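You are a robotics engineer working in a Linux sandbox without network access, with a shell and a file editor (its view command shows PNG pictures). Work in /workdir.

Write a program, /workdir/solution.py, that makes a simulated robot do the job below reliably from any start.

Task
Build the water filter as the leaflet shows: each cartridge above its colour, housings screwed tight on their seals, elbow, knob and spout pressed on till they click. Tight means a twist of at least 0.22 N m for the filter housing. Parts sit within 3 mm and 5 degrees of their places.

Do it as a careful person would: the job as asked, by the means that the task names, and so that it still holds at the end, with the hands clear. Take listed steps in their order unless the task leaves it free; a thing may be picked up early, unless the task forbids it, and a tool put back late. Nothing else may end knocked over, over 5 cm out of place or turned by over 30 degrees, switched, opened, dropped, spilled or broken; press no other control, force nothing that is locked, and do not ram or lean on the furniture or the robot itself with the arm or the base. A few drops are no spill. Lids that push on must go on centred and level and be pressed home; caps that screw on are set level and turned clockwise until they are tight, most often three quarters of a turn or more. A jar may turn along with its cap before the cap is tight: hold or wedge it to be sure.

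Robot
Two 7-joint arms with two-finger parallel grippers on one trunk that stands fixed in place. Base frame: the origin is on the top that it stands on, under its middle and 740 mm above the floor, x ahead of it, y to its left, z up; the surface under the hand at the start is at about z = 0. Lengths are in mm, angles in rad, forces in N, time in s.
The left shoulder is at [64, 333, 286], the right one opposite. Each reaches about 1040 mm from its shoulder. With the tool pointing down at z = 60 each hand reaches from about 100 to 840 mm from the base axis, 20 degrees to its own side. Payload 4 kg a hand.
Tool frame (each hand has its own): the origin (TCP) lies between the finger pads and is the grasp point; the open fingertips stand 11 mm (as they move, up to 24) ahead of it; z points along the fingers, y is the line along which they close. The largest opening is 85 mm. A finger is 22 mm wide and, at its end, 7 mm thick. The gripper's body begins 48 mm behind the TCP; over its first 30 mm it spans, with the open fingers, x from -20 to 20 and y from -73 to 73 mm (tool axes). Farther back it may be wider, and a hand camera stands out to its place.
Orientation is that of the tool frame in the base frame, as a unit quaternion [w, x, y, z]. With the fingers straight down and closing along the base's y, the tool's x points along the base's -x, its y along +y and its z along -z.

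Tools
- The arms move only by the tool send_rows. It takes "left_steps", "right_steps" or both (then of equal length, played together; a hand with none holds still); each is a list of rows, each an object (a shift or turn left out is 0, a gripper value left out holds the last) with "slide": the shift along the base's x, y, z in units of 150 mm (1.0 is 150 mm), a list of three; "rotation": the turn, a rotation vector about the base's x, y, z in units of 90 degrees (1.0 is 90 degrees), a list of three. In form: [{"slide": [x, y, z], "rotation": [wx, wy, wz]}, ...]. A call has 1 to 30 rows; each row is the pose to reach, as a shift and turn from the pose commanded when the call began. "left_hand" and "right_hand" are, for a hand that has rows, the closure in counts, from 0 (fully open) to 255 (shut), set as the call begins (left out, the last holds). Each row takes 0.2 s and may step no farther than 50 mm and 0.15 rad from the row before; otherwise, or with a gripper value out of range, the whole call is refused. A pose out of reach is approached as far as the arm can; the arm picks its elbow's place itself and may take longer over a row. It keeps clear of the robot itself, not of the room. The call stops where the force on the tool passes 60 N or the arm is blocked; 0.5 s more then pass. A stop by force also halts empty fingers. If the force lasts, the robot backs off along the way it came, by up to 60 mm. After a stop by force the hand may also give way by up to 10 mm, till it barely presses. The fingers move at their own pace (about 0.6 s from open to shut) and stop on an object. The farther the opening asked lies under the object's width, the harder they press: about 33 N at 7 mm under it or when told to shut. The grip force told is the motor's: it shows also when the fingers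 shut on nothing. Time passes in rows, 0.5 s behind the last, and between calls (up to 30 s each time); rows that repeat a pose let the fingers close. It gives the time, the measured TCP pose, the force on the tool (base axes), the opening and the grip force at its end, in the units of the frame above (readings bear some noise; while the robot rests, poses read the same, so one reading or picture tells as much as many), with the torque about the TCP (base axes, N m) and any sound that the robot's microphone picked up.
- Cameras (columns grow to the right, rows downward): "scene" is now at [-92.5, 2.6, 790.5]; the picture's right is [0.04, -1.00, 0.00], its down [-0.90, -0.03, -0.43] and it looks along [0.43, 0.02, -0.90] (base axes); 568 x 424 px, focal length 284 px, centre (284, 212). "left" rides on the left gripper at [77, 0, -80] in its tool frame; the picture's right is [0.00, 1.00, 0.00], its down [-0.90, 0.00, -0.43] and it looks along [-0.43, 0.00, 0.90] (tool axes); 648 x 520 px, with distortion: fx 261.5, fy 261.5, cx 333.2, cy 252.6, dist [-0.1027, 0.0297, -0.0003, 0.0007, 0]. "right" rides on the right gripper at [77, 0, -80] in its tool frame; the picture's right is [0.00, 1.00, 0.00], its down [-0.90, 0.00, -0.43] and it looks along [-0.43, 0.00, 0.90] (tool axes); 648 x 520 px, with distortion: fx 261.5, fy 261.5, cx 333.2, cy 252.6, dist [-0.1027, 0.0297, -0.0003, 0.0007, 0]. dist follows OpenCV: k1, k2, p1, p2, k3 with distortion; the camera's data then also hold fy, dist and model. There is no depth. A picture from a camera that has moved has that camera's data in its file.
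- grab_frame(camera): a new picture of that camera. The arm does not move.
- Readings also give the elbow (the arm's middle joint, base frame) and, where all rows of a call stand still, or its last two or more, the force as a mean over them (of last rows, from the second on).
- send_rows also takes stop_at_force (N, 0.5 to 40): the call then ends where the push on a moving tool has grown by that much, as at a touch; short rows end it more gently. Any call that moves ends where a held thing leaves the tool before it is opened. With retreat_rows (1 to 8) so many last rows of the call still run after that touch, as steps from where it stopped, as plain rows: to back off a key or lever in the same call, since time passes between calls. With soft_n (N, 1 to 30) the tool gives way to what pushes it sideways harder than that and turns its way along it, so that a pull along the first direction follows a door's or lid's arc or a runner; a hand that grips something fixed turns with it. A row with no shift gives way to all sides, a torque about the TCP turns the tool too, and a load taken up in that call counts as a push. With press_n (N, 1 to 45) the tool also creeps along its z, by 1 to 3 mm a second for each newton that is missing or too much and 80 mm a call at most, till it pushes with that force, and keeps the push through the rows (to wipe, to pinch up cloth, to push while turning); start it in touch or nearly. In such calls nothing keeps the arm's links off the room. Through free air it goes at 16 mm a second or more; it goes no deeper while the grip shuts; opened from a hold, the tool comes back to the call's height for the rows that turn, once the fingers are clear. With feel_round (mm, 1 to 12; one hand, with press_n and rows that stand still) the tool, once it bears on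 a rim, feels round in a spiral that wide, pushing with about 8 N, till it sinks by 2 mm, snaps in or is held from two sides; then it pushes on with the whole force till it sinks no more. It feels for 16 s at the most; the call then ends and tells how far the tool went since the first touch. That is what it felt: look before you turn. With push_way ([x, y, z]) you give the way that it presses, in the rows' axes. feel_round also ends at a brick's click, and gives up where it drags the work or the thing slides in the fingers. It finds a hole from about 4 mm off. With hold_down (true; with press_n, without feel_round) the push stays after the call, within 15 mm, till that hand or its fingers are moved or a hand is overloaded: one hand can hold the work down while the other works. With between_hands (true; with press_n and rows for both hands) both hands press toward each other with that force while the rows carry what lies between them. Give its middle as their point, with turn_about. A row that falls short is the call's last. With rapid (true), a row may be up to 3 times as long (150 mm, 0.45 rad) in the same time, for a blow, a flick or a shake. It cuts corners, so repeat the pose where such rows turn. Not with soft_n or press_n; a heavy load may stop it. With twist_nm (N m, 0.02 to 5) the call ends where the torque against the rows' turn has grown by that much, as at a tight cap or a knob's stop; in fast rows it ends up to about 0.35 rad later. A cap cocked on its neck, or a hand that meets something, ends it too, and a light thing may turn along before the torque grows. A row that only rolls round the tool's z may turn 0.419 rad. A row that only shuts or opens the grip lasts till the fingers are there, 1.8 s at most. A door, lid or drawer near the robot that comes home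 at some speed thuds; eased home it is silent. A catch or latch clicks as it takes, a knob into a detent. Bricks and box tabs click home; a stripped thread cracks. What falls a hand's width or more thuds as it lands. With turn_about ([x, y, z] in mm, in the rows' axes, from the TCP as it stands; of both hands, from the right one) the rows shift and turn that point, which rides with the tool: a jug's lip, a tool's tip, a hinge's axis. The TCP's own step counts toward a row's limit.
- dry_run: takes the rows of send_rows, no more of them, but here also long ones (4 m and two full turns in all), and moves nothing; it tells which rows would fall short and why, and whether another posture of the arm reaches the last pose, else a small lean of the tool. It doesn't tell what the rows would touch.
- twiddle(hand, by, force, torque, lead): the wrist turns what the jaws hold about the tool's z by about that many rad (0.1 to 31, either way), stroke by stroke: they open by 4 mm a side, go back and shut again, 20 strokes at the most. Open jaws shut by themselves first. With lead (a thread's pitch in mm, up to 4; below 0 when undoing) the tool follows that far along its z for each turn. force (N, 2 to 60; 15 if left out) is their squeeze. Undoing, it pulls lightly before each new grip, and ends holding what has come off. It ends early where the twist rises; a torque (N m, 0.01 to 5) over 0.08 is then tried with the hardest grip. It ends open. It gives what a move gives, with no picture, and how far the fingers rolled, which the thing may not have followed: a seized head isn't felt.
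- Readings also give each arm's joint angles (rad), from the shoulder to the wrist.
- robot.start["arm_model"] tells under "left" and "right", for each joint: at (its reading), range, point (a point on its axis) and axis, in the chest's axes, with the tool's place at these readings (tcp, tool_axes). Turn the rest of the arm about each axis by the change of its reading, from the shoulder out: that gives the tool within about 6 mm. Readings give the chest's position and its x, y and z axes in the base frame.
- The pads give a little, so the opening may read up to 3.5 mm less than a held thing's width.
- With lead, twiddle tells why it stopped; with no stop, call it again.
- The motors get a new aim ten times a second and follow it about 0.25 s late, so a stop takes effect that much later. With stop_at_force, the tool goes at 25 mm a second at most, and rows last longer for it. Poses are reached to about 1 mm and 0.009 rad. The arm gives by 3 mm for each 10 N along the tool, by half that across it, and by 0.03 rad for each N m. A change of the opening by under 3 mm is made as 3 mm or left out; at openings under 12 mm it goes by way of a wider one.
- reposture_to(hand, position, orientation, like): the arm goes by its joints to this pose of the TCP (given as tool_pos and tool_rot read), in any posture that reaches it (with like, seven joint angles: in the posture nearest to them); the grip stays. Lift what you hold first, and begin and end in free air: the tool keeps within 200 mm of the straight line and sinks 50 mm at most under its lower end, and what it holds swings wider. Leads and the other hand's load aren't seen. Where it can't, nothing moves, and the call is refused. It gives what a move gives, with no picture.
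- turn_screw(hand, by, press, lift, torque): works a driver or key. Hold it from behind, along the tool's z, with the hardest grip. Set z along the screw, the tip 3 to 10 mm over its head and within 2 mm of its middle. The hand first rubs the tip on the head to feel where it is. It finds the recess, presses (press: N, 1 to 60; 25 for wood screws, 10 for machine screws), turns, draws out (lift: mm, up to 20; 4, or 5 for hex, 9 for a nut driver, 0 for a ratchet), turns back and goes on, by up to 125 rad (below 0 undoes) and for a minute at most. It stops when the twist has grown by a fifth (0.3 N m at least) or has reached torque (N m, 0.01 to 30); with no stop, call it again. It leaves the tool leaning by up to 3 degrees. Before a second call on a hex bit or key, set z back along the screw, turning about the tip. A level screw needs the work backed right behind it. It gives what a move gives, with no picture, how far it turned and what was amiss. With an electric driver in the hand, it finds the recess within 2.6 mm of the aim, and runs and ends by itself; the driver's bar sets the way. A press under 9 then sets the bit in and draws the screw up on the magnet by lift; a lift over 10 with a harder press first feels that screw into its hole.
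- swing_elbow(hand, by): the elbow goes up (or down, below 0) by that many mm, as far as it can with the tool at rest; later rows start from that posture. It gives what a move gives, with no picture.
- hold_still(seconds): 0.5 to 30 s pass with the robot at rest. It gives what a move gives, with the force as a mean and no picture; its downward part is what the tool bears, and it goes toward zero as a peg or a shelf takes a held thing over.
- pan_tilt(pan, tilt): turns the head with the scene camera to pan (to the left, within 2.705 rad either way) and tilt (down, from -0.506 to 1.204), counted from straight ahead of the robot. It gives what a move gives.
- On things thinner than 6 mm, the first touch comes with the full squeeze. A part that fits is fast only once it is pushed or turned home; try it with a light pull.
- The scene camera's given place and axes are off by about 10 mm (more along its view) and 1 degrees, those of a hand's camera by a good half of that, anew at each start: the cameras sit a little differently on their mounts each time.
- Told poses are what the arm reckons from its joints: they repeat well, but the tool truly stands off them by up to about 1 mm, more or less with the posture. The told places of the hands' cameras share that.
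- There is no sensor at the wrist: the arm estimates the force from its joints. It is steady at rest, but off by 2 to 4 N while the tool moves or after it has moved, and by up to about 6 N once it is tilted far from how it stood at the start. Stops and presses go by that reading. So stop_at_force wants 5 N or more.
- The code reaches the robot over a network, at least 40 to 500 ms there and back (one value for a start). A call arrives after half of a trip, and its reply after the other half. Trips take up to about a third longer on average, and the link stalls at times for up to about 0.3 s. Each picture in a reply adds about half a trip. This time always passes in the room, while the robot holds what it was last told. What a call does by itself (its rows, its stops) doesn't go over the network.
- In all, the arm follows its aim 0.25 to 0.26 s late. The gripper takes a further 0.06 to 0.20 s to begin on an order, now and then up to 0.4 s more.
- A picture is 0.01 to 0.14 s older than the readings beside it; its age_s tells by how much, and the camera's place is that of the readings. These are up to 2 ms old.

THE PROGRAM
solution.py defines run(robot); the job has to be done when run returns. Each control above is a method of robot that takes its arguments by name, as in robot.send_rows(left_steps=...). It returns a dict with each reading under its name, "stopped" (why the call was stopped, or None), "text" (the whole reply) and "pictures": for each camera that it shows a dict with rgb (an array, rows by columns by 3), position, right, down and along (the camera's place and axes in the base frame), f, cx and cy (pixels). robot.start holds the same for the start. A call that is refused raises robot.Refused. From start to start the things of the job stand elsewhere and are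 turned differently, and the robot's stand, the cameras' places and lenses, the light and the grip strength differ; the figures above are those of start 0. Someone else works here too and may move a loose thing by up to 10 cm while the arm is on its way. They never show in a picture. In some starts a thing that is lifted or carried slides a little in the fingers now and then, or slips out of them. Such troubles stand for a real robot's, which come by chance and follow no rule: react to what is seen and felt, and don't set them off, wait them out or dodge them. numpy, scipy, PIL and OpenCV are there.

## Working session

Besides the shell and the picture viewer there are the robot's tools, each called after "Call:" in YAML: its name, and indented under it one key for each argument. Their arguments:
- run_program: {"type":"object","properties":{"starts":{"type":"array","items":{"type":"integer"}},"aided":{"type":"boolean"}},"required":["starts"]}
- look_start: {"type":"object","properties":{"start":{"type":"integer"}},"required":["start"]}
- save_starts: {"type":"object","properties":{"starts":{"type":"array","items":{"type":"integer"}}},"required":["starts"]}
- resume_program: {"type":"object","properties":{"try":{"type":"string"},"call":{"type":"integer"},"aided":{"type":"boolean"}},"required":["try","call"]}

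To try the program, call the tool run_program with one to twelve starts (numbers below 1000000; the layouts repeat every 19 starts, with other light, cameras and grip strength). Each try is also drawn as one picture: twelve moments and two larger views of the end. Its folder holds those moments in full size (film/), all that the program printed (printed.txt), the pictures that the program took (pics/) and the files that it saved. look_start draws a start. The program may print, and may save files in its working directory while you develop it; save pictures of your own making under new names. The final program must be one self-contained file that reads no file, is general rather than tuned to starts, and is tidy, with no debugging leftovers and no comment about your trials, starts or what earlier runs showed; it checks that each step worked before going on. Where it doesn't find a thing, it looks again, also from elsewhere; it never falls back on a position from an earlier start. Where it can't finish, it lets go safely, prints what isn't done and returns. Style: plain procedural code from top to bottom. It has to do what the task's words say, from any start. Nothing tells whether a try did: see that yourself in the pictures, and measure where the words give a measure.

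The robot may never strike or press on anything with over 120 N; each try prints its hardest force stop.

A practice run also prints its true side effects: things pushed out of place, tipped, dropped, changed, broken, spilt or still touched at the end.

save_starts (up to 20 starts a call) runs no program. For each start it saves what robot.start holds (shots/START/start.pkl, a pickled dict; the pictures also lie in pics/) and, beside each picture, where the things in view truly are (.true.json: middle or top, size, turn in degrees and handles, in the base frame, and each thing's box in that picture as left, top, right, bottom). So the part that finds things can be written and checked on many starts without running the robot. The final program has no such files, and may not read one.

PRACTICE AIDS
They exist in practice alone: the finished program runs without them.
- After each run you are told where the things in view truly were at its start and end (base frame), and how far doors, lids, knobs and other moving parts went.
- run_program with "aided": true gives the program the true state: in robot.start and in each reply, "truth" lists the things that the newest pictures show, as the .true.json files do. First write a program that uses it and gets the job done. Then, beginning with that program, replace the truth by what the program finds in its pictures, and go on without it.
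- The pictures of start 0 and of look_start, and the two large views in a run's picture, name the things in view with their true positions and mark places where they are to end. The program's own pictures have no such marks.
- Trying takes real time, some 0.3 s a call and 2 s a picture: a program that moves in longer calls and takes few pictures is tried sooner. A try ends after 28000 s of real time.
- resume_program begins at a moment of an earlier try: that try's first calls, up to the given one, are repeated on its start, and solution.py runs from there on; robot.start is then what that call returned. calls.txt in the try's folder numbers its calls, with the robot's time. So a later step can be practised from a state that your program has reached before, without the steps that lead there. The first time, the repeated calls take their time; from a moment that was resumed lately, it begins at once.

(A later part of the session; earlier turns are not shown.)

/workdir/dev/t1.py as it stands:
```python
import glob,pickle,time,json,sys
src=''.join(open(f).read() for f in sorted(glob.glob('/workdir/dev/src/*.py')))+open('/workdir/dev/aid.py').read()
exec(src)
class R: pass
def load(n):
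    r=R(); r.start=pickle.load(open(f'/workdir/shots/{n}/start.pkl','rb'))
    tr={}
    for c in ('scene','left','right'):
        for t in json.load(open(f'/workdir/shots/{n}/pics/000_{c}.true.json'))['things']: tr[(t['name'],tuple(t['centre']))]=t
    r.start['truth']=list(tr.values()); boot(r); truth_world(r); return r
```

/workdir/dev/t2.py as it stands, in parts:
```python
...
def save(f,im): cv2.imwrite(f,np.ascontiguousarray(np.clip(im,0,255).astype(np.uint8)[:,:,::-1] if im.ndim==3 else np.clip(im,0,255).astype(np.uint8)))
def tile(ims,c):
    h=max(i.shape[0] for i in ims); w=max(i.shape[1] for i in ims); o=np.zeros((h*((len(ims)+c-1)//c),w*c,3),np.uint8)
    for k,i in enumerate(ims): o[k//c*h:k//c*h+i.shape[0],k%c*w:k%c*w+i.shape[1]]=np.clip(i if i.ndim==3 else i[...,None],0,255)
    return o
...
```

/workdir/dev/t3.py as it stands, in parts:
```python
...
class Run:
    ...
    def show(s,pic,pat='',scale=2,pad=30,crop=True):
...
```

```bash
cd /workdir; cat dev/src/34_find.py dev/src/36_survey.py; cat dev/t3.py dev/dbg.py
```

```text
# ---------------------------------------------------------------- finding things

PAINTS = ("pale blue", "blue", "red", "orange", "white", "black", "grey")
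LEVELS = (3, 8, 13, 19, 28, 44, 60, 77)  # heights at which the views are laid over each other
CELL = 2.0
LYING = {"cartridge": (40, 16.5, 0), "housing": (46, 26.3, 1.7), "knob": (11.5, 13.2, 0),  # middle, its height, pitch
         "elbow": (21, 8.8, 0), "spout": (60, 9.6, 4.2)}


def lying(kind, side=1):
    """How a part lies on the table, with its middle over the origin and its top end towards x."""
    middle, height, pitch = LYING[kind]
    return shift(z=height) @ turn("y", 90 + pitch) @ turn("z", 90 * side) @ shift(z=-middle)


def resting_poses(kind):
    """The ways in which a thing may rest, each with the turns about the vertical that look different."""
    all_round = range(0, 360, 10)
    if kind in ("base", "board"):
        return [(np.eye(4), range(-45, 46, 3))]
    if kind == "seal":
        return [(shift(z=z), [0]) for z in (0, RAIL_TOP)]
    if kind in ("elbow", "spout"):
        rests = [lying(kind, side) for side in (1, -1)]
        if kind == "spout":  # its hook may rest on something
            rests += [shift(z=3) @ turn("y", -4) @ turn("x", roll * side) @ lying(kind, side) for side in (1, -1) for roll in (0, 10)]
        return [(rest, range(0, 360, 6)) for rest in rests]
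    return [(np.eye(4), [0]), (lying(kind), all_round)]


def paint_maps(view):
    """For each pixel, how surely it shows something other than the mat, and how well it matches each paint."""
    light, red, blue = np.moveaxis(view.colour, 2, 0)
    solid = np.maximum(ramp(np.hypot(red, blue), 0.05, 0.13), ramp(-light, 0.9, 1.2))
    bluish, deep = ramp(blue - red, 0.15, 0.28), ramp(blue - red, 0.42, 0.65)
    warm, pink = ramp(red - blue, 0.3, 0.45), ramp(blue, -0.12, -0.03) * ramp(red, 0.35, 0.45)
    grey = ramp(red + blue, 0.08, 0.2) * (1 - bluish) * (1 - warm)
    return np.dstack([solid, bluish * (1 - deep), deep, warm * pink, warm * (1 - pink), grey * ramp(light, -0.45, -0.2),
                      grey * ramp(-light, 0.3, 0.6), grey * ramp(light, -0.8, -0.5)])


def lay_over(views, low, high, cell, levels):
    """Adds up the views' paint maps on level grids, the nearer views counting more. Gives the sums and the weights."""
    x, y = np.meshgrid(np.arange(low[0], high[0], cell), np.arange(low[1], high[1], cell), indexing="ij")
    sums = np.zeros((len(levels), *x.shape, 1 + len(PAINTS)), np.float32)
    weights = np.zeros(sums.shape[:-1], np.float32)
    for view in views:
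        maps = paint_maps(view)
        for k, z in enumerate(levels):
            points = np.dstack([x, y, np.full(x.shape, z)]).astype(np.float32)
            spots, seen = sight(view, points)
            weight = seen * np.minimum(400 ** 2 / np.square(points - eye(view)[:3, 3].astype(np.float32)).sum(-1), 1.5)
            sums[k] += sample(maps, spots) * weight[..., None]
            weights[k] += weight
    return sums, weights


def paint_slices(views, low, high):
    """For each level, cell and paint, how well the views agree that something of that paint is there."""
    sums, weights = lay_over(views, low, high, CELL, LEVELS)
    means = sums / (weights[..., None] + 0.01)
    paints = ramp(means[..., :1], 0.45, 0.9) * ramp(means[..., 1:], 0.1, 0.7)
    dull = (means[0, ..., 0] > 0.6) & (means[0, ..., 1 + PAINTS.index("orange")] < 0.5)
    wide = cv2.morphologyEx(cv2.medianBlur(dull.astype(np.uint8), 7), cv2.MORPH_OPEN, np.ones((71, 71), np.uint8))  # leaflets, walls
    return SimpleNamespace(low=np.array(low), paints=paints, free=np.array([wide == 0] * len(LEVELS)))


def claim(slices, thing):
    """Marks the cells that a thing fills, so that no other thing is sought there."""
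    k, i, j = np.nonzero(slices.free & (slices.paints.max(-1) > 0.05))
    points = np.c_[slices.low + CELL * np.c_[i, j], np.take(LEVELS, k)]
    gap = np.full(len(points), FAR)
    gap_to_pieces(SHAPES[thing.kind], thing.pose, points, np.zeros(len(points)), gap)
    slices.free[k, i, j] = gap > 1.5


def stencils(thing, rest):
    """For each paint of a thing, some points (x, y, level) inside what has that paint, the deepest first, and round it."""
    corners = place(rest, np.vstack([piece.points for piece in SHAPES[thing.kind]]))
    x, y = (np.arange(low - 12, high + 12, 1.5) for low, high in zip(corners.min(0)[:2], corners.max(0)[:2]))
    cells = np.stack(np.meshgrid(x, y, np.arange(len(LEVELS))), -1).reshape(-1, 3)
    levels = cells[:, 2].astype(int)
    points = np.c_[cells[:, :2], np.take(LEVELS, levels)]
    depths = np.array([depth_field(piece, rest, points) for piece in SHAPES[thing.kind]])
    if thing.kind == "spout":  # chrome mirrors the mat, but for a streak along its top
        depths = np.array([depth_field(piece, shift(z=2) @ rest, points) for piece in SHAPES[thing.kind]])
        depths[1] += 5 * (depths[1] < 0.5)
    found = []
    for paint in thing.paints:
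        depth = depths[np.resize(thing.paints, len(depths)) == paint].min(0)
        areas = np.bincount(levels, depth < 0.5)
        useful = areas[levels] >= 0.3 * areas.max()
        inside, around = (S.dice.permutation(np.flatnonzero(useful & test))[:100] for test in (depth < 0.5, (depth > 4) & (depth < 12)))
        found.append((paint, cells[inside[np.argsort(depth[inside])]], cells[around]))
    return found


def guesses(slices, thing, count=3):
    """The poses at which a thing best matches the slices, with their scores."""
    _, rows, columns = slices.free.shape
    images = {paint: np.array([slices.paints[..., PAINTS.index(paint)]] * 2) for paint in thing.paints}
    for image in images.values():
        image[0] *= slices.free
    found = []
    for rest, turns in resting_poses(thing.kind):
        parts = stencils(thing, rest)
        paint, (anchor, *_), _ = parts[0]
        starts = S.dice.permutation(np.argwhere(images[paint][0, int(anchor[2])] > 0.3))[:2500]
        poses = [turn("z", angle) @ shift(*-anchor[:2]) for angle in turns]
        scores = np.zeros((len(poses), len(starts)))
        for score, pose in zip(scores, poses):
            for paint, *stencil in parts:
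                for image, points, weight in zip(images[paint], stencil, (1, -0.8)):
                    steps = np.rint(place(pose, points) / [CELL, CELL, 1]).astype(int) @ [columns, 1, rows * columns]
                    score += image.take((starts @ [columns, 1])[:, None] + steps, mode="clip").mean(1) * weight / len(parts)
        for _ in range(min(count, len(starts))):
            a, b = np.unravel_index(np.argmax(scores), scores.shape)
            found.append((scores[a, b], shift(*(slices.low + CELL * starts[b])) @ poses[a] @ rest))
            scores[:, np.linalg.norm(starts - starts[b], axis=1) < 25 / CELL] = -1
    return sorted(found, key=lambda pair: -pair[0])


def best_views(views, point, count):
    """The nearest views that see this point."""
    seeing = [view for view in views if sight(view, point[None])[1][0]]
    return sorted(seeing, key=lambda view: np.linalg.norm(eye(view)[:3, 3] - point))[:count]


def play_of(thing, pose, slack):
    """How freely a resting thing may be fitted: it slides and turns, and a lying one may also rest askew."""
    askew = abs(pose[2, 2]) < 0.7 and thing.kind in ("elbow", "spout")
    return [slack, slack, 0.3, *[1.5] * 2, 4 * slack] if askew else [slack, slack, 0.01, 0.01, 0.01, 4 * slack]


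def confirm(thing, views, slack=3):
    """Fits a thing where it is thought to rest, and tells whether the views show it there."""
    play, slid = play_of(thing, thing.pose, slack), best_slide(views, thing, thing.pose, 3 + 3 * slack, 3 + 3 * slack)
    pose, share = fit(views, thing, thing.pose, play, (8, 6, 4, 3, 2, 2))
    if np.linalg.norm(middle_of(thing.kind, slid) - middle_of(thing.kind, pose)) > 1.2:
        other, more = fit(views, thing, slid, play, (4, 3, 2, 2))
        pose, share = (other, more) if more > share + 0.04 else (pose, share)
    note("confirm", thing, pose, share)  #dev
    if share > 0.45:
        thing.pose = pose
        for part in S.things:
            if part.seat is not None:
                part.pose = S.base.pose @ part.seat
    return share > 0.45


def identify(thing, views, slices):
    """Looks for a thing in the views, and sets its pose if it is there."""
    options, best = guesses(slices, thing), 0
    for score, pose in options[:6]:
        if score > max(0.45, options[0][0] - 0.2):
            pose, share = fit(best_views(views, middle_of(thing.kind, pose), 5), thing, pose, play_of(thing, pose, 4))
            note(f"  guess {score:.2f}", thing, pose, share)  #dev
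            if share > 0.52 and score + share > best:
                thing.pose, best = pose, score + share
    if best:
        claim(slices, thing)


def identify_missing(things, views, low, high):
    slices = paint_slices(views, low, high)
    for thing in S.things:
        if thing.pose is not None:
            claim(slices, thing)
    for thing in things:
        if thing.pose is None:
            identify(thing, views, slices)


def seems_gone(thing, view):
    """Whether the view shows bare mat where the thing should be."""
    spots, seen = sight(view, place(thing.pose, balls_of(thing.kind)[:, :3]))
    near = np.linalg.norm(thing.pose[:3, 3] - eye(view)[:3, 3]) < 400
    return near and seen.mean() > 0.6 and sample(paint_maps(view)[..., 0], spots[None, seen]).mean() < 0.3


# ---------------------------------------------------------------- looking round

LEAN = 25.0  # how far the leaflets lean back
EVERYWHERE = (-100, -800), (900, 900)


def fence_in(wall, ahead):
    """Until the table has been seen from near: keeps the arms off the walls, high over the table, and short of
    the leaflets, which stand behind a base that is this far ahead."""
    S.wall = wall
    S.furniture = [block((ahead + 380, -900, 0), (1200, 900, 1200)), block((-100, -900, 0), (900, 900, 140)),
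                   block((0, -900, 0), (400, 900, 330), shift(ahead + 80) @ turn("y", LEAN))]


def mat_edge(views):
    """How far the mat reaches to the left, where the wall stands."""
    sums, weights = lay_over(views, (100, 0), (600, 1000), 4, [0])
    mat = ndimage.binary_opening(sums[0, ..., 0] < 0.3 * weights[0], np.ones((9, 9)))
    return 4.0 * np.flatnonzero(mat.any(0)).max(initial=100)


def map_clutter(views, cell=6.0):
    """Maps the room taken by everything but the known things, as distances from it."""
    levels = np.arange(3, 200, 18.0)
    sums, weights = lay_over(views, *EVERYWHERE, cell, levels)
    solid = (sums[..., 0] >= 0.6 * weights) & (weights - sums[..., 0] < 1)
    edge = mat_edge(views)
    solid[:, :, int((edge - EVERYWHERE[0][1]) / cell) - 2:] = False
    k, i, j = np.nonzero(solid)
    gap, points = np.full(len(k), FAR), np.c_[EVERYWHERE[0] + cell * np.c_[i, j], levels[k]]
    for thing in S.things:
        if thing.pose is not None:
            gap_to_pieces(SHAPES[thing.kind], thing.pose, points, np.zeros(len(k)), gap)
    solid[k, i, j] = gap > np.where(k == 0, 14, 0)
    heights = (levels[0] + 18 * (np.cumprod(solid, 0).sum(0) - 0.5)) * ndimage.binary_opening(solid[0], np.ones((2, 2)))
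    tall = (heights > 70) & (heights < levels[-1])
    heights = np.maximum(heights, ndimage.maximum_filter(np.minimum(1.5 * heights * tall, 200) * (weights[0] > 0.5), 5))

    slope = np.tan(np.radians(LEAN))
    sheets = ndimage.maximum_filter1d(solid & (weights > 0), 2, axis=1, origin=-1)
    sheets[:, :int((S.base_place[0] - EVERYWHERE[0][0]) / cell)] = False
    sheets = np.all([ndimage.shift(sheet, (-round(z * slope / cell), 0), order=0, cval=1) for sheet, z in zip(sheets, levels)], 0)
    behind = np.maximum.accumulate(ndimage.binary_opening(sheets, np.ones((1, 8))), 0)
    behind = ndimage.minimum_filter1d(ndimage.maximum_filter1d(behind, 15, axis=1), 13, axis=1)
    heights = np.where(ndimage.maximum_filter(behind, (7, 5)), np.minimum(heights, 8), heights)
    heights = np.where(behind, (np.cumsum(behind, 0) - 0.5) * cell / slope, heights)

    field = ndimage.distance_transform_edt((np.arange(75) + 0.5) * cell > heights[..., None], cell) - cell / 2
    S.clutter = SimpleNamespace(origin=np.r_[EVERYWHERE[0], cell / 2], cell=cell, field=field.astype(np.float32))
    S.dev_heights = heights  #dev
    S.wall, S.furniture = edge + 22, S.furniture[:1]


def camera_over(point, distance, lean, angle):
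    """The tool pose that puts the hand's camera at that distance from a point, back along the fingers' line."""
    return shift(*point) @ turn("z", angle) @ turn("y", 180 - lean) @ shift(-MOUNT[0, 3], 0, -MOUNT[2, 3] - distance)


def look_from(hands, poses, costs):
    """A list with the view from the best of the tool poses, by the first hand that gets there; else an empty one."""
    for hand in hands:
        try:
            if not S.held[hand] and go_to_one_of(hand, poses, costs):
                return [look(hand)]
        except Setback as why:
            print("Could not get a view:", why)
    return []


def look_down(hands, x, y, height, facing=None):
    ways = [(lean, angle) for lean in (0, 20) for angle in range(0, 360, 30)]
    costs = [0.1 * lean + (0 if facing is None else 2 - 2 * np.cos(np.radians(angle - facing)) + 2 * abs(np.sin(np.radians(angle))))
             for lean, angle in ways]
    return look_from(hands, [camera_over((x, y, 0), height, *way) for way in ways], costs)


def hands_for(y):
    """The hands in the order in which they are asked to look at something."""
    return HANDS if y > 0.5 * S.base_place[1] else HANDS[::-1]


def scan_table(offset=0):
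    """Views of all the places where parts may lie."""
    x, y = S.base_place
    views = []
    for hands, lanes in ((HANDS[::-1], [-330, -110]), (HANDS, [110, 300])):
        for ahead, facing in ((130 - offset, 0), ((200 + x) / 2 - offset, 180), (x + 70, 0)):
            for lane in lanes:
                views += look_down(hands, ahead, y + lane - offset, 390, facing)
            lanes.reverse()
    return views


def table_limits():
    return (-80, S.base_place[1] - 520), (S.base_place[0] + 300, S.wall)


def find_base_from_head():
    """Raises the arms out of the way, and finds roughly where the base stands."""
    reach = max(forward("left", joints_of("left"))[1][0, :, 1].max() + 60, tool_pose("left")[1, 3] + 85)
    fence_in(max(reach, 455), 280)
    for hand in HANDS:
        park(hand)
    views = []
    for pans in ((0.55, -0.1), (0.9, 0.25, -0.5)):
        for pan in pans:
            call("pan_tilt", pan=pan, tilt=1.15)
            views.append(look("scene"))
        found = guesses(paint_slices(views, (0, -400), (700, 800)), S.base)
        note(f"head {found[0][0]:.2f} {found[1][0]:.2f} {mat_edge(views)}", S.base, found[0][1], 0)  #dev
        if found and found[0][0] > 0.55:
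            S.base_place = found[0][1][:2, 3]
            fence_in(mat_edge(views), S.base_place[0])
            return
    raise Setback("the filter base is not in view")


def survey():
    """Learns how the hand cameras sit, where all things are and what else stands about."""
    views = []
    for offset in (0, 55, 110):
        views += scan_table(offset)
        if S.base.pose is None or S.board.pose is None:
            for hand in {view.camera for view in views}:
                find_fingers([view for view in views if view.camera == hand])
            calibrate(views, [], (5, 3, 2))
            for thing in (S.base, S.board):
                thing.pose = next((pose for score, pose in guesses(paint_slices(views, *table_limits()), thing) if score > 0.6), None)
            if S.base.pose is None or S.board.pose is None:
                continue
            for along, reaches in ((60, (5, 4, 3)), (6, (3, 2, 2))):
                for thing in (S.base, S.board):
                    thing.pose = best_slide(best_views(views, thing.pose[:3, 3], 4), thing, thing.pose, 6, along)
                calibrate(views, [S.base, S.board], reaches)
        identify_missing(S.things, views, *table_limits())
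        if all(thing.pose is not None for thing in S.things):
            break
    if S.base.pose is None or S.board.pose is None:
        raise Setback("the filter base or the seal board was not found")
    map_clutter(views)
    for thing in S.things:  #dev
        note("found", thing, thing.pose, 0)  #dev
    note(f"mounts {S.mounts} wall {S.wall}")  #dev


def search(thing):
    """Finds a lost thing again: first round its last place, then all over the table."""
    views = []
    for wide in (False, True):
        if wide:
            views += scan_table(S.dice.uniform(0, 100))
        elif thing.last_seen is not None:
            x, y = thing.last_seen
            for dx, dy in ((50, 0), (-60, 100), (-60, -100)):
                views += look_down(hands_for(y), x + dx, y + dy, 340)
        for other in S.things:
            if other.pose is not None and other.seat is None:
                near = best_views(views, middle_of(other.kind, other.pose), 3)
                if len(near) > 1 and not confirm(other, near) and any(seems_gone(other, view) for view in near):
                    lose(other)
        lost = [other for other in S.things if other.pose is None and other not in S.held.values()]
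        identify_missing(lost, views, *table_limits())
        if thing.pose is not None:
            return
    raise Setback(f"the {thing.name} was not found")


def lose(thing):
    thing.pose, thing.last_seen = None, thing.pose[:2, 3]


def read_bars():
    """The colours of the bars on the base's front, for each neck."""
    across, up = np.meshgrid(np.arange(-20, 21, 2.0), (9, 10, 11))
    points = np.array([place(S.base.pose, np.c_[np.full(up.size, -44.3), y + across.ravel(), up.ravel()]) for y in NECKS])
    ways = list(product((0, 30, -30, 55, -55), (40, 30, 22), range(0, 360, 90)))
    costs = [abs(side) / 20 + (40 - lean) / 5 + (angle % 180) / 45 for side, lean, angle in ways]
    for y, distance in ((0, 280), (40, 220), (-40, 220), (0, 330)):
        poses = [S.base.pose @ shift(-45, y, 15) @ turn("z", side) @ turn("y", -lean) @ camera_over((0, 0, 0), distance, 0, angle)
                 for side, lean, angle in ways]
        for view in look_from(HANDS, poses, costs):
            spots, seen = sight(view, points)
            seen &= ~covered(view, points.reshape(-1, 3), np.zeros(seen.size), "base", S.base.pose, S.base).reshape(seen.shape)
            light, red, blue = np.median(sample(view.colour, spots), 1).T
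            warmth, orange = red - blue, int(np.argmax(red - blue))
            black, white = sorted(set(range(3)) - {orange}, key=lambda k: light[k])
            note(f"bars {light} {warmth} {seen.mean(1)}")  #dev
            if seen.mean(1).min() > 0.7 and warmth[orange] > warmth[white] + 0.15 and light[white] > light[black] + 0.25:
                return [{white: "white", black: "black", orange: "orange"}[k] for k in range(3)]
    raise Setback("the colour bars could not be read")


# viewer for runs made with dev/dbg.py
exec(open('/workdir/dev/t2.py').read())
import re,os
def note(*a): pass
def note_call(*a): pass
class Run:
    def __init__(s,name):
        s.dir=glob.glob(f'/workdir/runs/{name}')[0]; s.L=pickle.load(open(s.dir+'/log.pkl','rb')); r=R(); r.start=s.L[0]['out']
        if 'arm_model' not in r.start: r.start['arm_model']=pickle.load(open('/workdir/shots/0/start.pkl','rb'))['arm_model']
        begin(r); S.wall=500; S.furniture=[]
        if os.path.exists(s.dir+'/notes.pkl'):
            d=pickle.load(open(s.dir+'/notes.pkl','rb')); s.notes=d['notes']; S.mounts=d['mounts']; S.wall=d['wall']; S.base_place=d['base_place']; s.heights=d['heights']
        else:
            l=[l for l in open(s.dir+'/dbg.txt') if ' mounts ' in l][0]; S.mounts=eval(l[l.index('{'):l.index('}')+1],{'array':np.array})
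        s.pics=[i for i,l in enumerate(s.L) if l['name']=='grab_frame']
        for i in s.pics[:16]: s.view(i)
    def state(s,n):
        for l in s.L[:n+1]:
            if l['out']: S.read.update({k:v for k,v in l['out'].items() if k!='pictures'})
    def view(s,n):
        s.state(n); (c,p),=s.L[n]['out']['pictures'].items(); v=make_view(c,{**p,'rgb':cv2.imdecode(p['rgb'],1)}); v.truth=s.L[n]['out'].get('truth'); return v
    def world(s,nt):
        S.things=[Thing(kind=k,name=n,pose=p,paints=THINGS[i][2]) for i,(k,n,p) in enumerate(nt['world'])]; S.base,S.board=S.things[:2]; S.held=dict.fromkeys(HANDS)
        for h,(k,n,ih,w) in nt['held'].items():
            t=[t for t in S.things if t.name==n and t.pose is None][0]; t.in_hand=ih; t.width=w; S.held[h]=t
    def clutter(s):
        cell=6.; field=ndimage.distance_transform_edt((np.arange(75)+.5)*cell>s.heights[...,None],cell)-cell/2
        S.clutter=SimpleNamespace(origin=np.r_[EVERYWHERE[0],cell/2],cell=cell,field=field.astype(np.float32))
    def show(s,pic,pat='',scale=2,pad=30,crop=True):
        nts=[nt for nt in s.notes if nt['pic']==pic and re.search(pat,nt['text']+' '+nt['name']) and nt['pose'] is not None]
        if nts: s.world(nts[-1])
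        v=s.view(pic); T=[]
        for nt in nts:
            c=[t for t in S.things if t.name==nt['name']]; t=min(c,key=lambda t:-1 if t.pose is None else np.linalg.norm(t.pose[:3,3]-nt['pose'][:3,3])); T.append((t,nt['pose']))
        im=cv2.resize(v.rgb,None,fx=scale,fy=scale,interpolation=cv2.INTER_CUBIC); al=[]
        for t,p in T:
            e=edges_of(v,t,p,2)
            if e:
                al.append(e.spots)
                for u,o,w in zip(e.spots,e.offsets,e.weights): cv2.circle(im,tuple(int(round(x)) for x in (u+.5)*scale-.5),1,(255,0,0) if w>.5 and abs(o)<1.2 else (255,255,0),-1)
        if crop and al:
            al=np.vstack(al); a=np.maximum((al.min(0)-pad)*scale,0).astype(int); b=((al.max(0)+pad)*scale).astype(int); im=im[a[1]:b[1],a[0]:b[0]]
        return im

# ---- dev instrumentation (never in the final build)
import pickle, time
np.set_printoptions(precision=2,suppress=True,linewidth=200)
DBG=SimpleNamespace(f=None,truth={},log=[],t0=time.time(),n=0,pic=0,notes=[])
TRUE_NAME={'housing':'filter housing','seal':'housing seal','white cartridge':'sediment cartridge','black cartridge':'carbon cartridge','orange cartridge':'mineral cartridge','knob':'valve knob','elbow':'inlet elbow','spout':'swivel spout'}
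def note(text,thing=None,pose=None,share=0):
    if DBG.f is None: DBG.f=open('dbg.txt','w')
    s=f"{DBG.n:4d} p{DBG.pic:03d} {S.read.get('clock',0):6.1f} {text}"
    if thing is not None:
        DBG.notes.append(dict(n=DBG.n,pic=DBG.pic,text=text,name=thing.name,kind=thing.kind,pose=pose,share=share,world=[(t.kind,t.name,t.pose) for t in S.things],held={h:(t.kind,t.name,t.in_hand,t.width) for h,t in S.held.items() if t}))
        s+=f' {thing.name}'
        if pose is not None:
            m=(pose@shift(*{'elbow':(8.75,0,21),'spout':(22.5,0,65),'base':(0,0,25),'board':(0,0,12),'housing':(0,0,46),'cartridge':(0,0,40),'knob':(0,0,11.5),'seal':(0,0,2.5)}[thing.kind]))[:3,3]
            s+=f" {share:.2f} at {m[0]:.1f},{m[1]:.1f},{m[2]:.1f} tilt {angle_between(pose[:3,2],UP):.1f} yaw {heading(pose[:3,0]):.1f}"
            c=DBG.truth.get(TRUE_NAME.get(thing.name,thing.name))
            if c:
                t=min(c,key=lambda t:np.linalg.norm(m-t['centre'])); d=m-t['centre']
                s+=f" | err {d[0]:.1f},{d[1]:.1f},{d[2]:.1f} true tilt {t['tilt']} yaw {t['yaw']}"
    DBG.f.write(s+'\n'); DBG.f.flush()
def note_call(name,a,r):
    h=a.get('hand') or ('left' if 'left_steps' in a else 'right')
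    opts={k:v for k,v in a.items() if k in('press_n','feel_round','stop_at_force','by','left_hand','right_hand')}
    if r.get('stopped') or r.get('heard') or 'press_n' in a or name=='twiddle' or a.get(h+'_hand')==255:
        note(f"  {name} {h} {opts} p {r[h+'_tool_pos']} F {r[h+'_contact_force']} w {r[h+'_grip_width']} {r.get('heard') or ''} {str(r.get('stopped') or '')[:110]} {r.get('fingers rolled','')}")
class Rec:
    def __init__(s,robot):
        s._r=robot; s.start=robot.start; s.Refused=robot.Refused; DBG.log.append(dict(name='start',args={},out=robot.start)); s.see(robot.start,True)
    def see(s,r,keep):
        new={}
        for t in r.get('truth') or []: new.setdefault(t['name'],[]).append(t)
        for k,v in new.items(): DBG.truth[k]=v+[u for u in DBG.truth.get(k,[]) if len(v)<3 and k in('filter housing','housing seal') and all(np.linalg.norm(np.subtract(u['centre'],w['centre']))>5 for w in v)][:3-len(v)]
    def __getattr__(s,n):
        f=getattr(s._r,n)
        def g(**k):
            DBG.n+=1
            try: r=f(**k)
            except s.Refused as e:
                DBG.log.append(dict(name=n,args=k,out=None,err=str(e))); note('  REFUSED '+str(e)[:150]); raise
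            if n=='grab_frame': DBG.pic=DBG.n; s.see(r,False)
            o=dict(r)
            if o.get('pictures'): o['pictures']={c:{**p,'rgb':cv2.imencode('.png',p['rgb'])[1]} for c,p in o['pictures'].items()}
            DBG.log.append(dict(name=n,args=k,out=o)); return r
        return g
_run=run
def run(robot):
    try: _run(Rec(robot))
    finally:
        pickle.dump(DBG.log,open('log.pkl','wb')); pickle.dump(dict(notes=DBG.notes,mounts=S.mounts,wall=getattr(S,'wall',0),heights=getattr(S,'dev_heights',None),base_place=getattr(S,'base_place',None)),open('notes.pkl','wb')); print('real',round(time.time()-DBG.t0),'cpu',round(time.process_time()))
```

```bash
cd /workdir; cat dev/t2.py; cat > dev/c1.py <<'E'
exec(open('/workdir/dev/t3.py').read())
ims=[]
for run,pics in (('028_start16',(66,88)),('028_start0',(61,67,91,97,121,127)),('028_start1',(69,100,106,133))):
    r=Run(run)
    for p in pics:
        im=r.show(p,'seal',scale=2,pad=40); im=cv2.resize(im,(340,300))[::-1,::-1].copy(); cv2.putText(im,f'{run[4:]} {p}',(3,14),0,.5,(255,255,0)); ims.append(im)
save(tile(ims,4))
E
python dev/c1.py
```

```text
exec(open('/workdir/dev/t1.py').read())
SURV=['023_start0','023_start3']+[f'024_start{s}' for s in (1,2,4,9,10,12,14,17)]
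def vload(run):
    """views of a logged run; S.true = things by truth"""
    L=pickle.load(open(f'/workdir/runs/{run}/log.pkl','rb')); r=R(); r.start=L[0]['out']; boot(r)
    S.tints={c:[] for c in ('scene',*HANDS)}; S.mounts={c:np.zeros(6) for c in ('scene',*HANDS)}
    V=[]; tr={}
    for l in L:
        o=l['out']
        if not o: continue
        if l['name']!='grab_frame': S.read.update({k:v for k,v in o.items() if k!='pictures'})
        for t in o.get('truth') or []:
            if not any(u['name']==t['name'] and np.linalg.norm(np.subtract(u['centre'],t['centre']))<4 for u in tr.values()): tr[len(tr)]=t
        for c,p in (o.get('pictures') or {}).items(): V.append(make_view(c,p)); V[-1].truth=o.get('truth')
    S.raw=list(tr.values()); S.true=truth_things(S.raw)
    return V
def save(f,im): cv2.imwrite(f,np.ascontiguousarray(np.clip(im,0,255).astype(np.uint8)[:,:,::-1] if im.ndim==3 else np.clip(im,0,255).astype(np.uint8)))
def tile(ims,c):
    h=max(i.shape[0] for i in ims); w=max(i.shape[1] for i in ims); o=np.zeros((h*((len(ims)+c-1)//c),w*c,3),np.uint8)
    for k,i in enumerate(ims): o[k//c*h:k//c*h+i.shape[0],k%c*w:k%c*w+i.shape[1]]=np.clip(i if i.ndim==3 else i[...,None],0,255)
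    return o
def overlay(v,things,scale=3,reach=2,crop=True,pad=20):
    im=cv2.resize(v.rgb,None,fx=scale,fy=scale,interpolation=cv2.INTER_CUBIC); al=[]
    for t in things:
        e=edges_of(v,t,t.pose,reach)
        if e:
            al.append(e.spots)
            for u,n,o,w in zip(e.spots,e.normals,e.offsets,e.weights):
                cv2.circle(im,tuple(int(round(x)) for x in (u+.5)*scale-.5),1,(255,0,0) if w>.5 and abs(o)<1.2 else (255,255,0),-1)
    if crop and al:
        al=np.vstack(al); a=np.maximum((al.min(0)-pad)*scale,0).astype(int); b=((al.max(0)+pad)*scale).astype(int); im=im[a[1]:b[1],a[0]:b[0]]
    return im
def tget(k): return [t for t in S.true if t.kind==k]
def cload(run):
    """views with calibrated mounts and fitted poses"""
    V=vload(run); M=pickle.load(open('/workdir/dev/sf2.pkl','rb'))[2]; P=pickle.load(open('/workdir/dev/sf3.pkl','rb'))[1][run]
    S.mounts=M[run]; S.mounts.setdefault('scene',np.zeros(6))
    for t in S.true:
        c=[p for n,p in P if n==t.name and np.linalg.norm(p[:3,3]-t.pose[:3,3])<20]
        if c: t.pose=c[0]
    S.things=S.true; S.base=tget('base')[0]; S.board=tget('board')[0]
    return V
PNT={'filter base':('white',),'seal board':('orange',),'housing seal':('black',),'sediment cartridge':('white',),'carbon cartridge':('black',),'mineral cartridge':('orange',),'filter housing':('blue','pale blue'),'valve knob':('red',),'inlet elbow':('blue',),'swivel spout':('grey',)}
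def perr(kind,a,b):
    d=np.linalg.norm(middle_of(kind,a)-middle_of(kind,b)); ang=angle_between(a[:3,2],b[:3,2])
    if kind in('elbow','spout','base','board'): ang=max(ang,angle_between(a[:3,0],b[:3,0]))
    return d,angTraceback (most recent call last):
  File "/workdir/dev/c1.py", line 7, in <module>
    save(tile(ims,4))
    ~~~~^^^^^^^^^^^^^
TypeError: save() missing 1 required positional argument: 'im'
```

```bash
cd /workdir; sed -i "s#^save(tile#save('/workdir/v.png',tile#" dev/c1.py; python dev/c1.py
```

```text
(no output)
```

View /workdir/v.png

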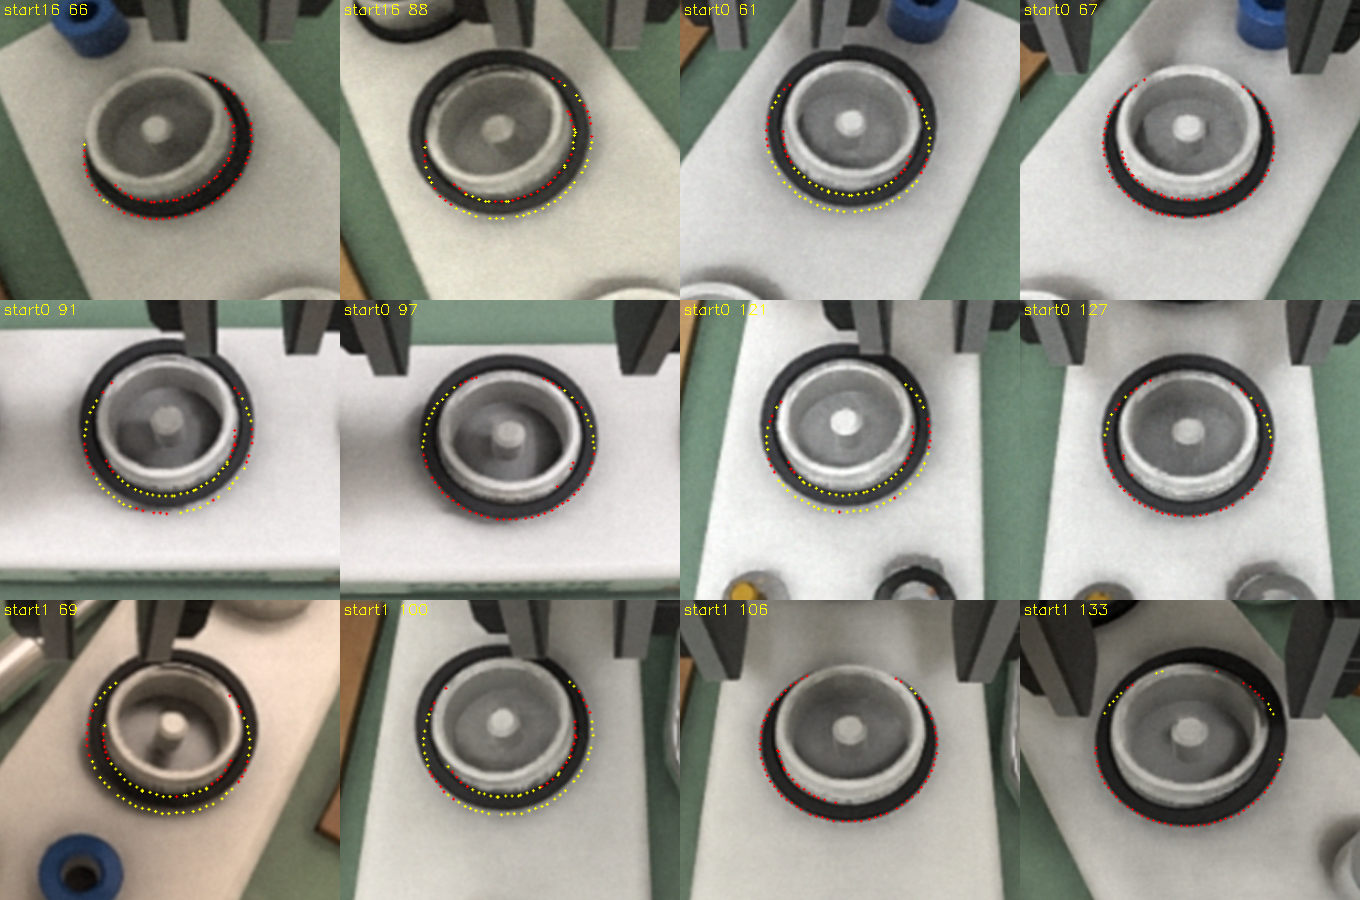

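```bash
cd /workdir/dev; cat ed.py; python - <<'E'
import pickle
L=pickle.load(open('/workdir/runs/028_start1/log.pkl','rb'))
for l in L:
    if l['name']=='twiddle': print({k:v for k,v in l['out'].items() if 'roll' in k or k in('stopped',)}); 
print([l for l in L if l['name']=='twiddle'][0]['out']['text'][:400])
L=pickle.load(open('/workdir/runs/041_start57/log.pkl','rb'))
for l in L[4:10]: print(l['name'],l['out'].get('right_tool_pos'),l['out'].get('right_grip_width'),l['out'].get('stopped'),l['out'].get('heard'))
E
```

```text
def sub(f,a,b):
    f='/workdir/dev/src/'+f; s=open(f).read(); assert s.count(a)==1,(f,a,s.count(a)); open(f,'w').write(s.replace(a,b))
def between(f,a,b,new):
    f='/workdir/dev/src/'+f; s=open(f).read(); assert s.count(a)==1,(f,a,s.count(a)); i=s.index(a); j=s.index(b,i+1) if b else len(s); open(f,'w').write(s[:i]+new+s[j:])
{'stopped': 'the twist at the wrist rose to the torque asked for', 'fingers rolled': 12.462}
{'stopped': 'the twist at the wrist rose to the torque asked for', 'fingers rolled': 12.444}
{'stopped': 'the twist at the wrist rose to the torque asked for', 'fingers rolled': 12.409}
clock: 600.3
left_tool_pos: [265.4, 95.3, 124.5]
left_tool_rot: [0.006, -0.415, 0.91, 0.005]
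left_contact_force: [-2.1, 0.9, 1.5]
left_mean force: [-2.37, 0.94, 1.61]
left_torque: [-0.2, -0.15, -0.13]
left_grip_width: 74.8
left_grip_force: 0.1
left_joint angles: [0.248, 0.429, -0.799, 2.178, 0.49, 0.724, 0.902]
left_elbow: [228.1, 295.0, 669.9]
right_tool_pos: [470.6, -288.1, 997.6]
right_tool_rot
send_rows [230.1, 79.3, 41.5] 19.9 None None
send_rows [230.1, 79.0, 42.6] 6.8 None None
send_rows [231.0, 78.5, 68.0] 0.0 stopped in row 4 (right hand): the held thing left the tool; the commanded pose is now the measured one None
send_rows [350.3, 95.9, 100.3] 0.0 None None
send_rows [350.1, 95.0, 75.8] 0.0 None None
send_rows [345.5, 96.4, 77.2] 0.0 None None
```

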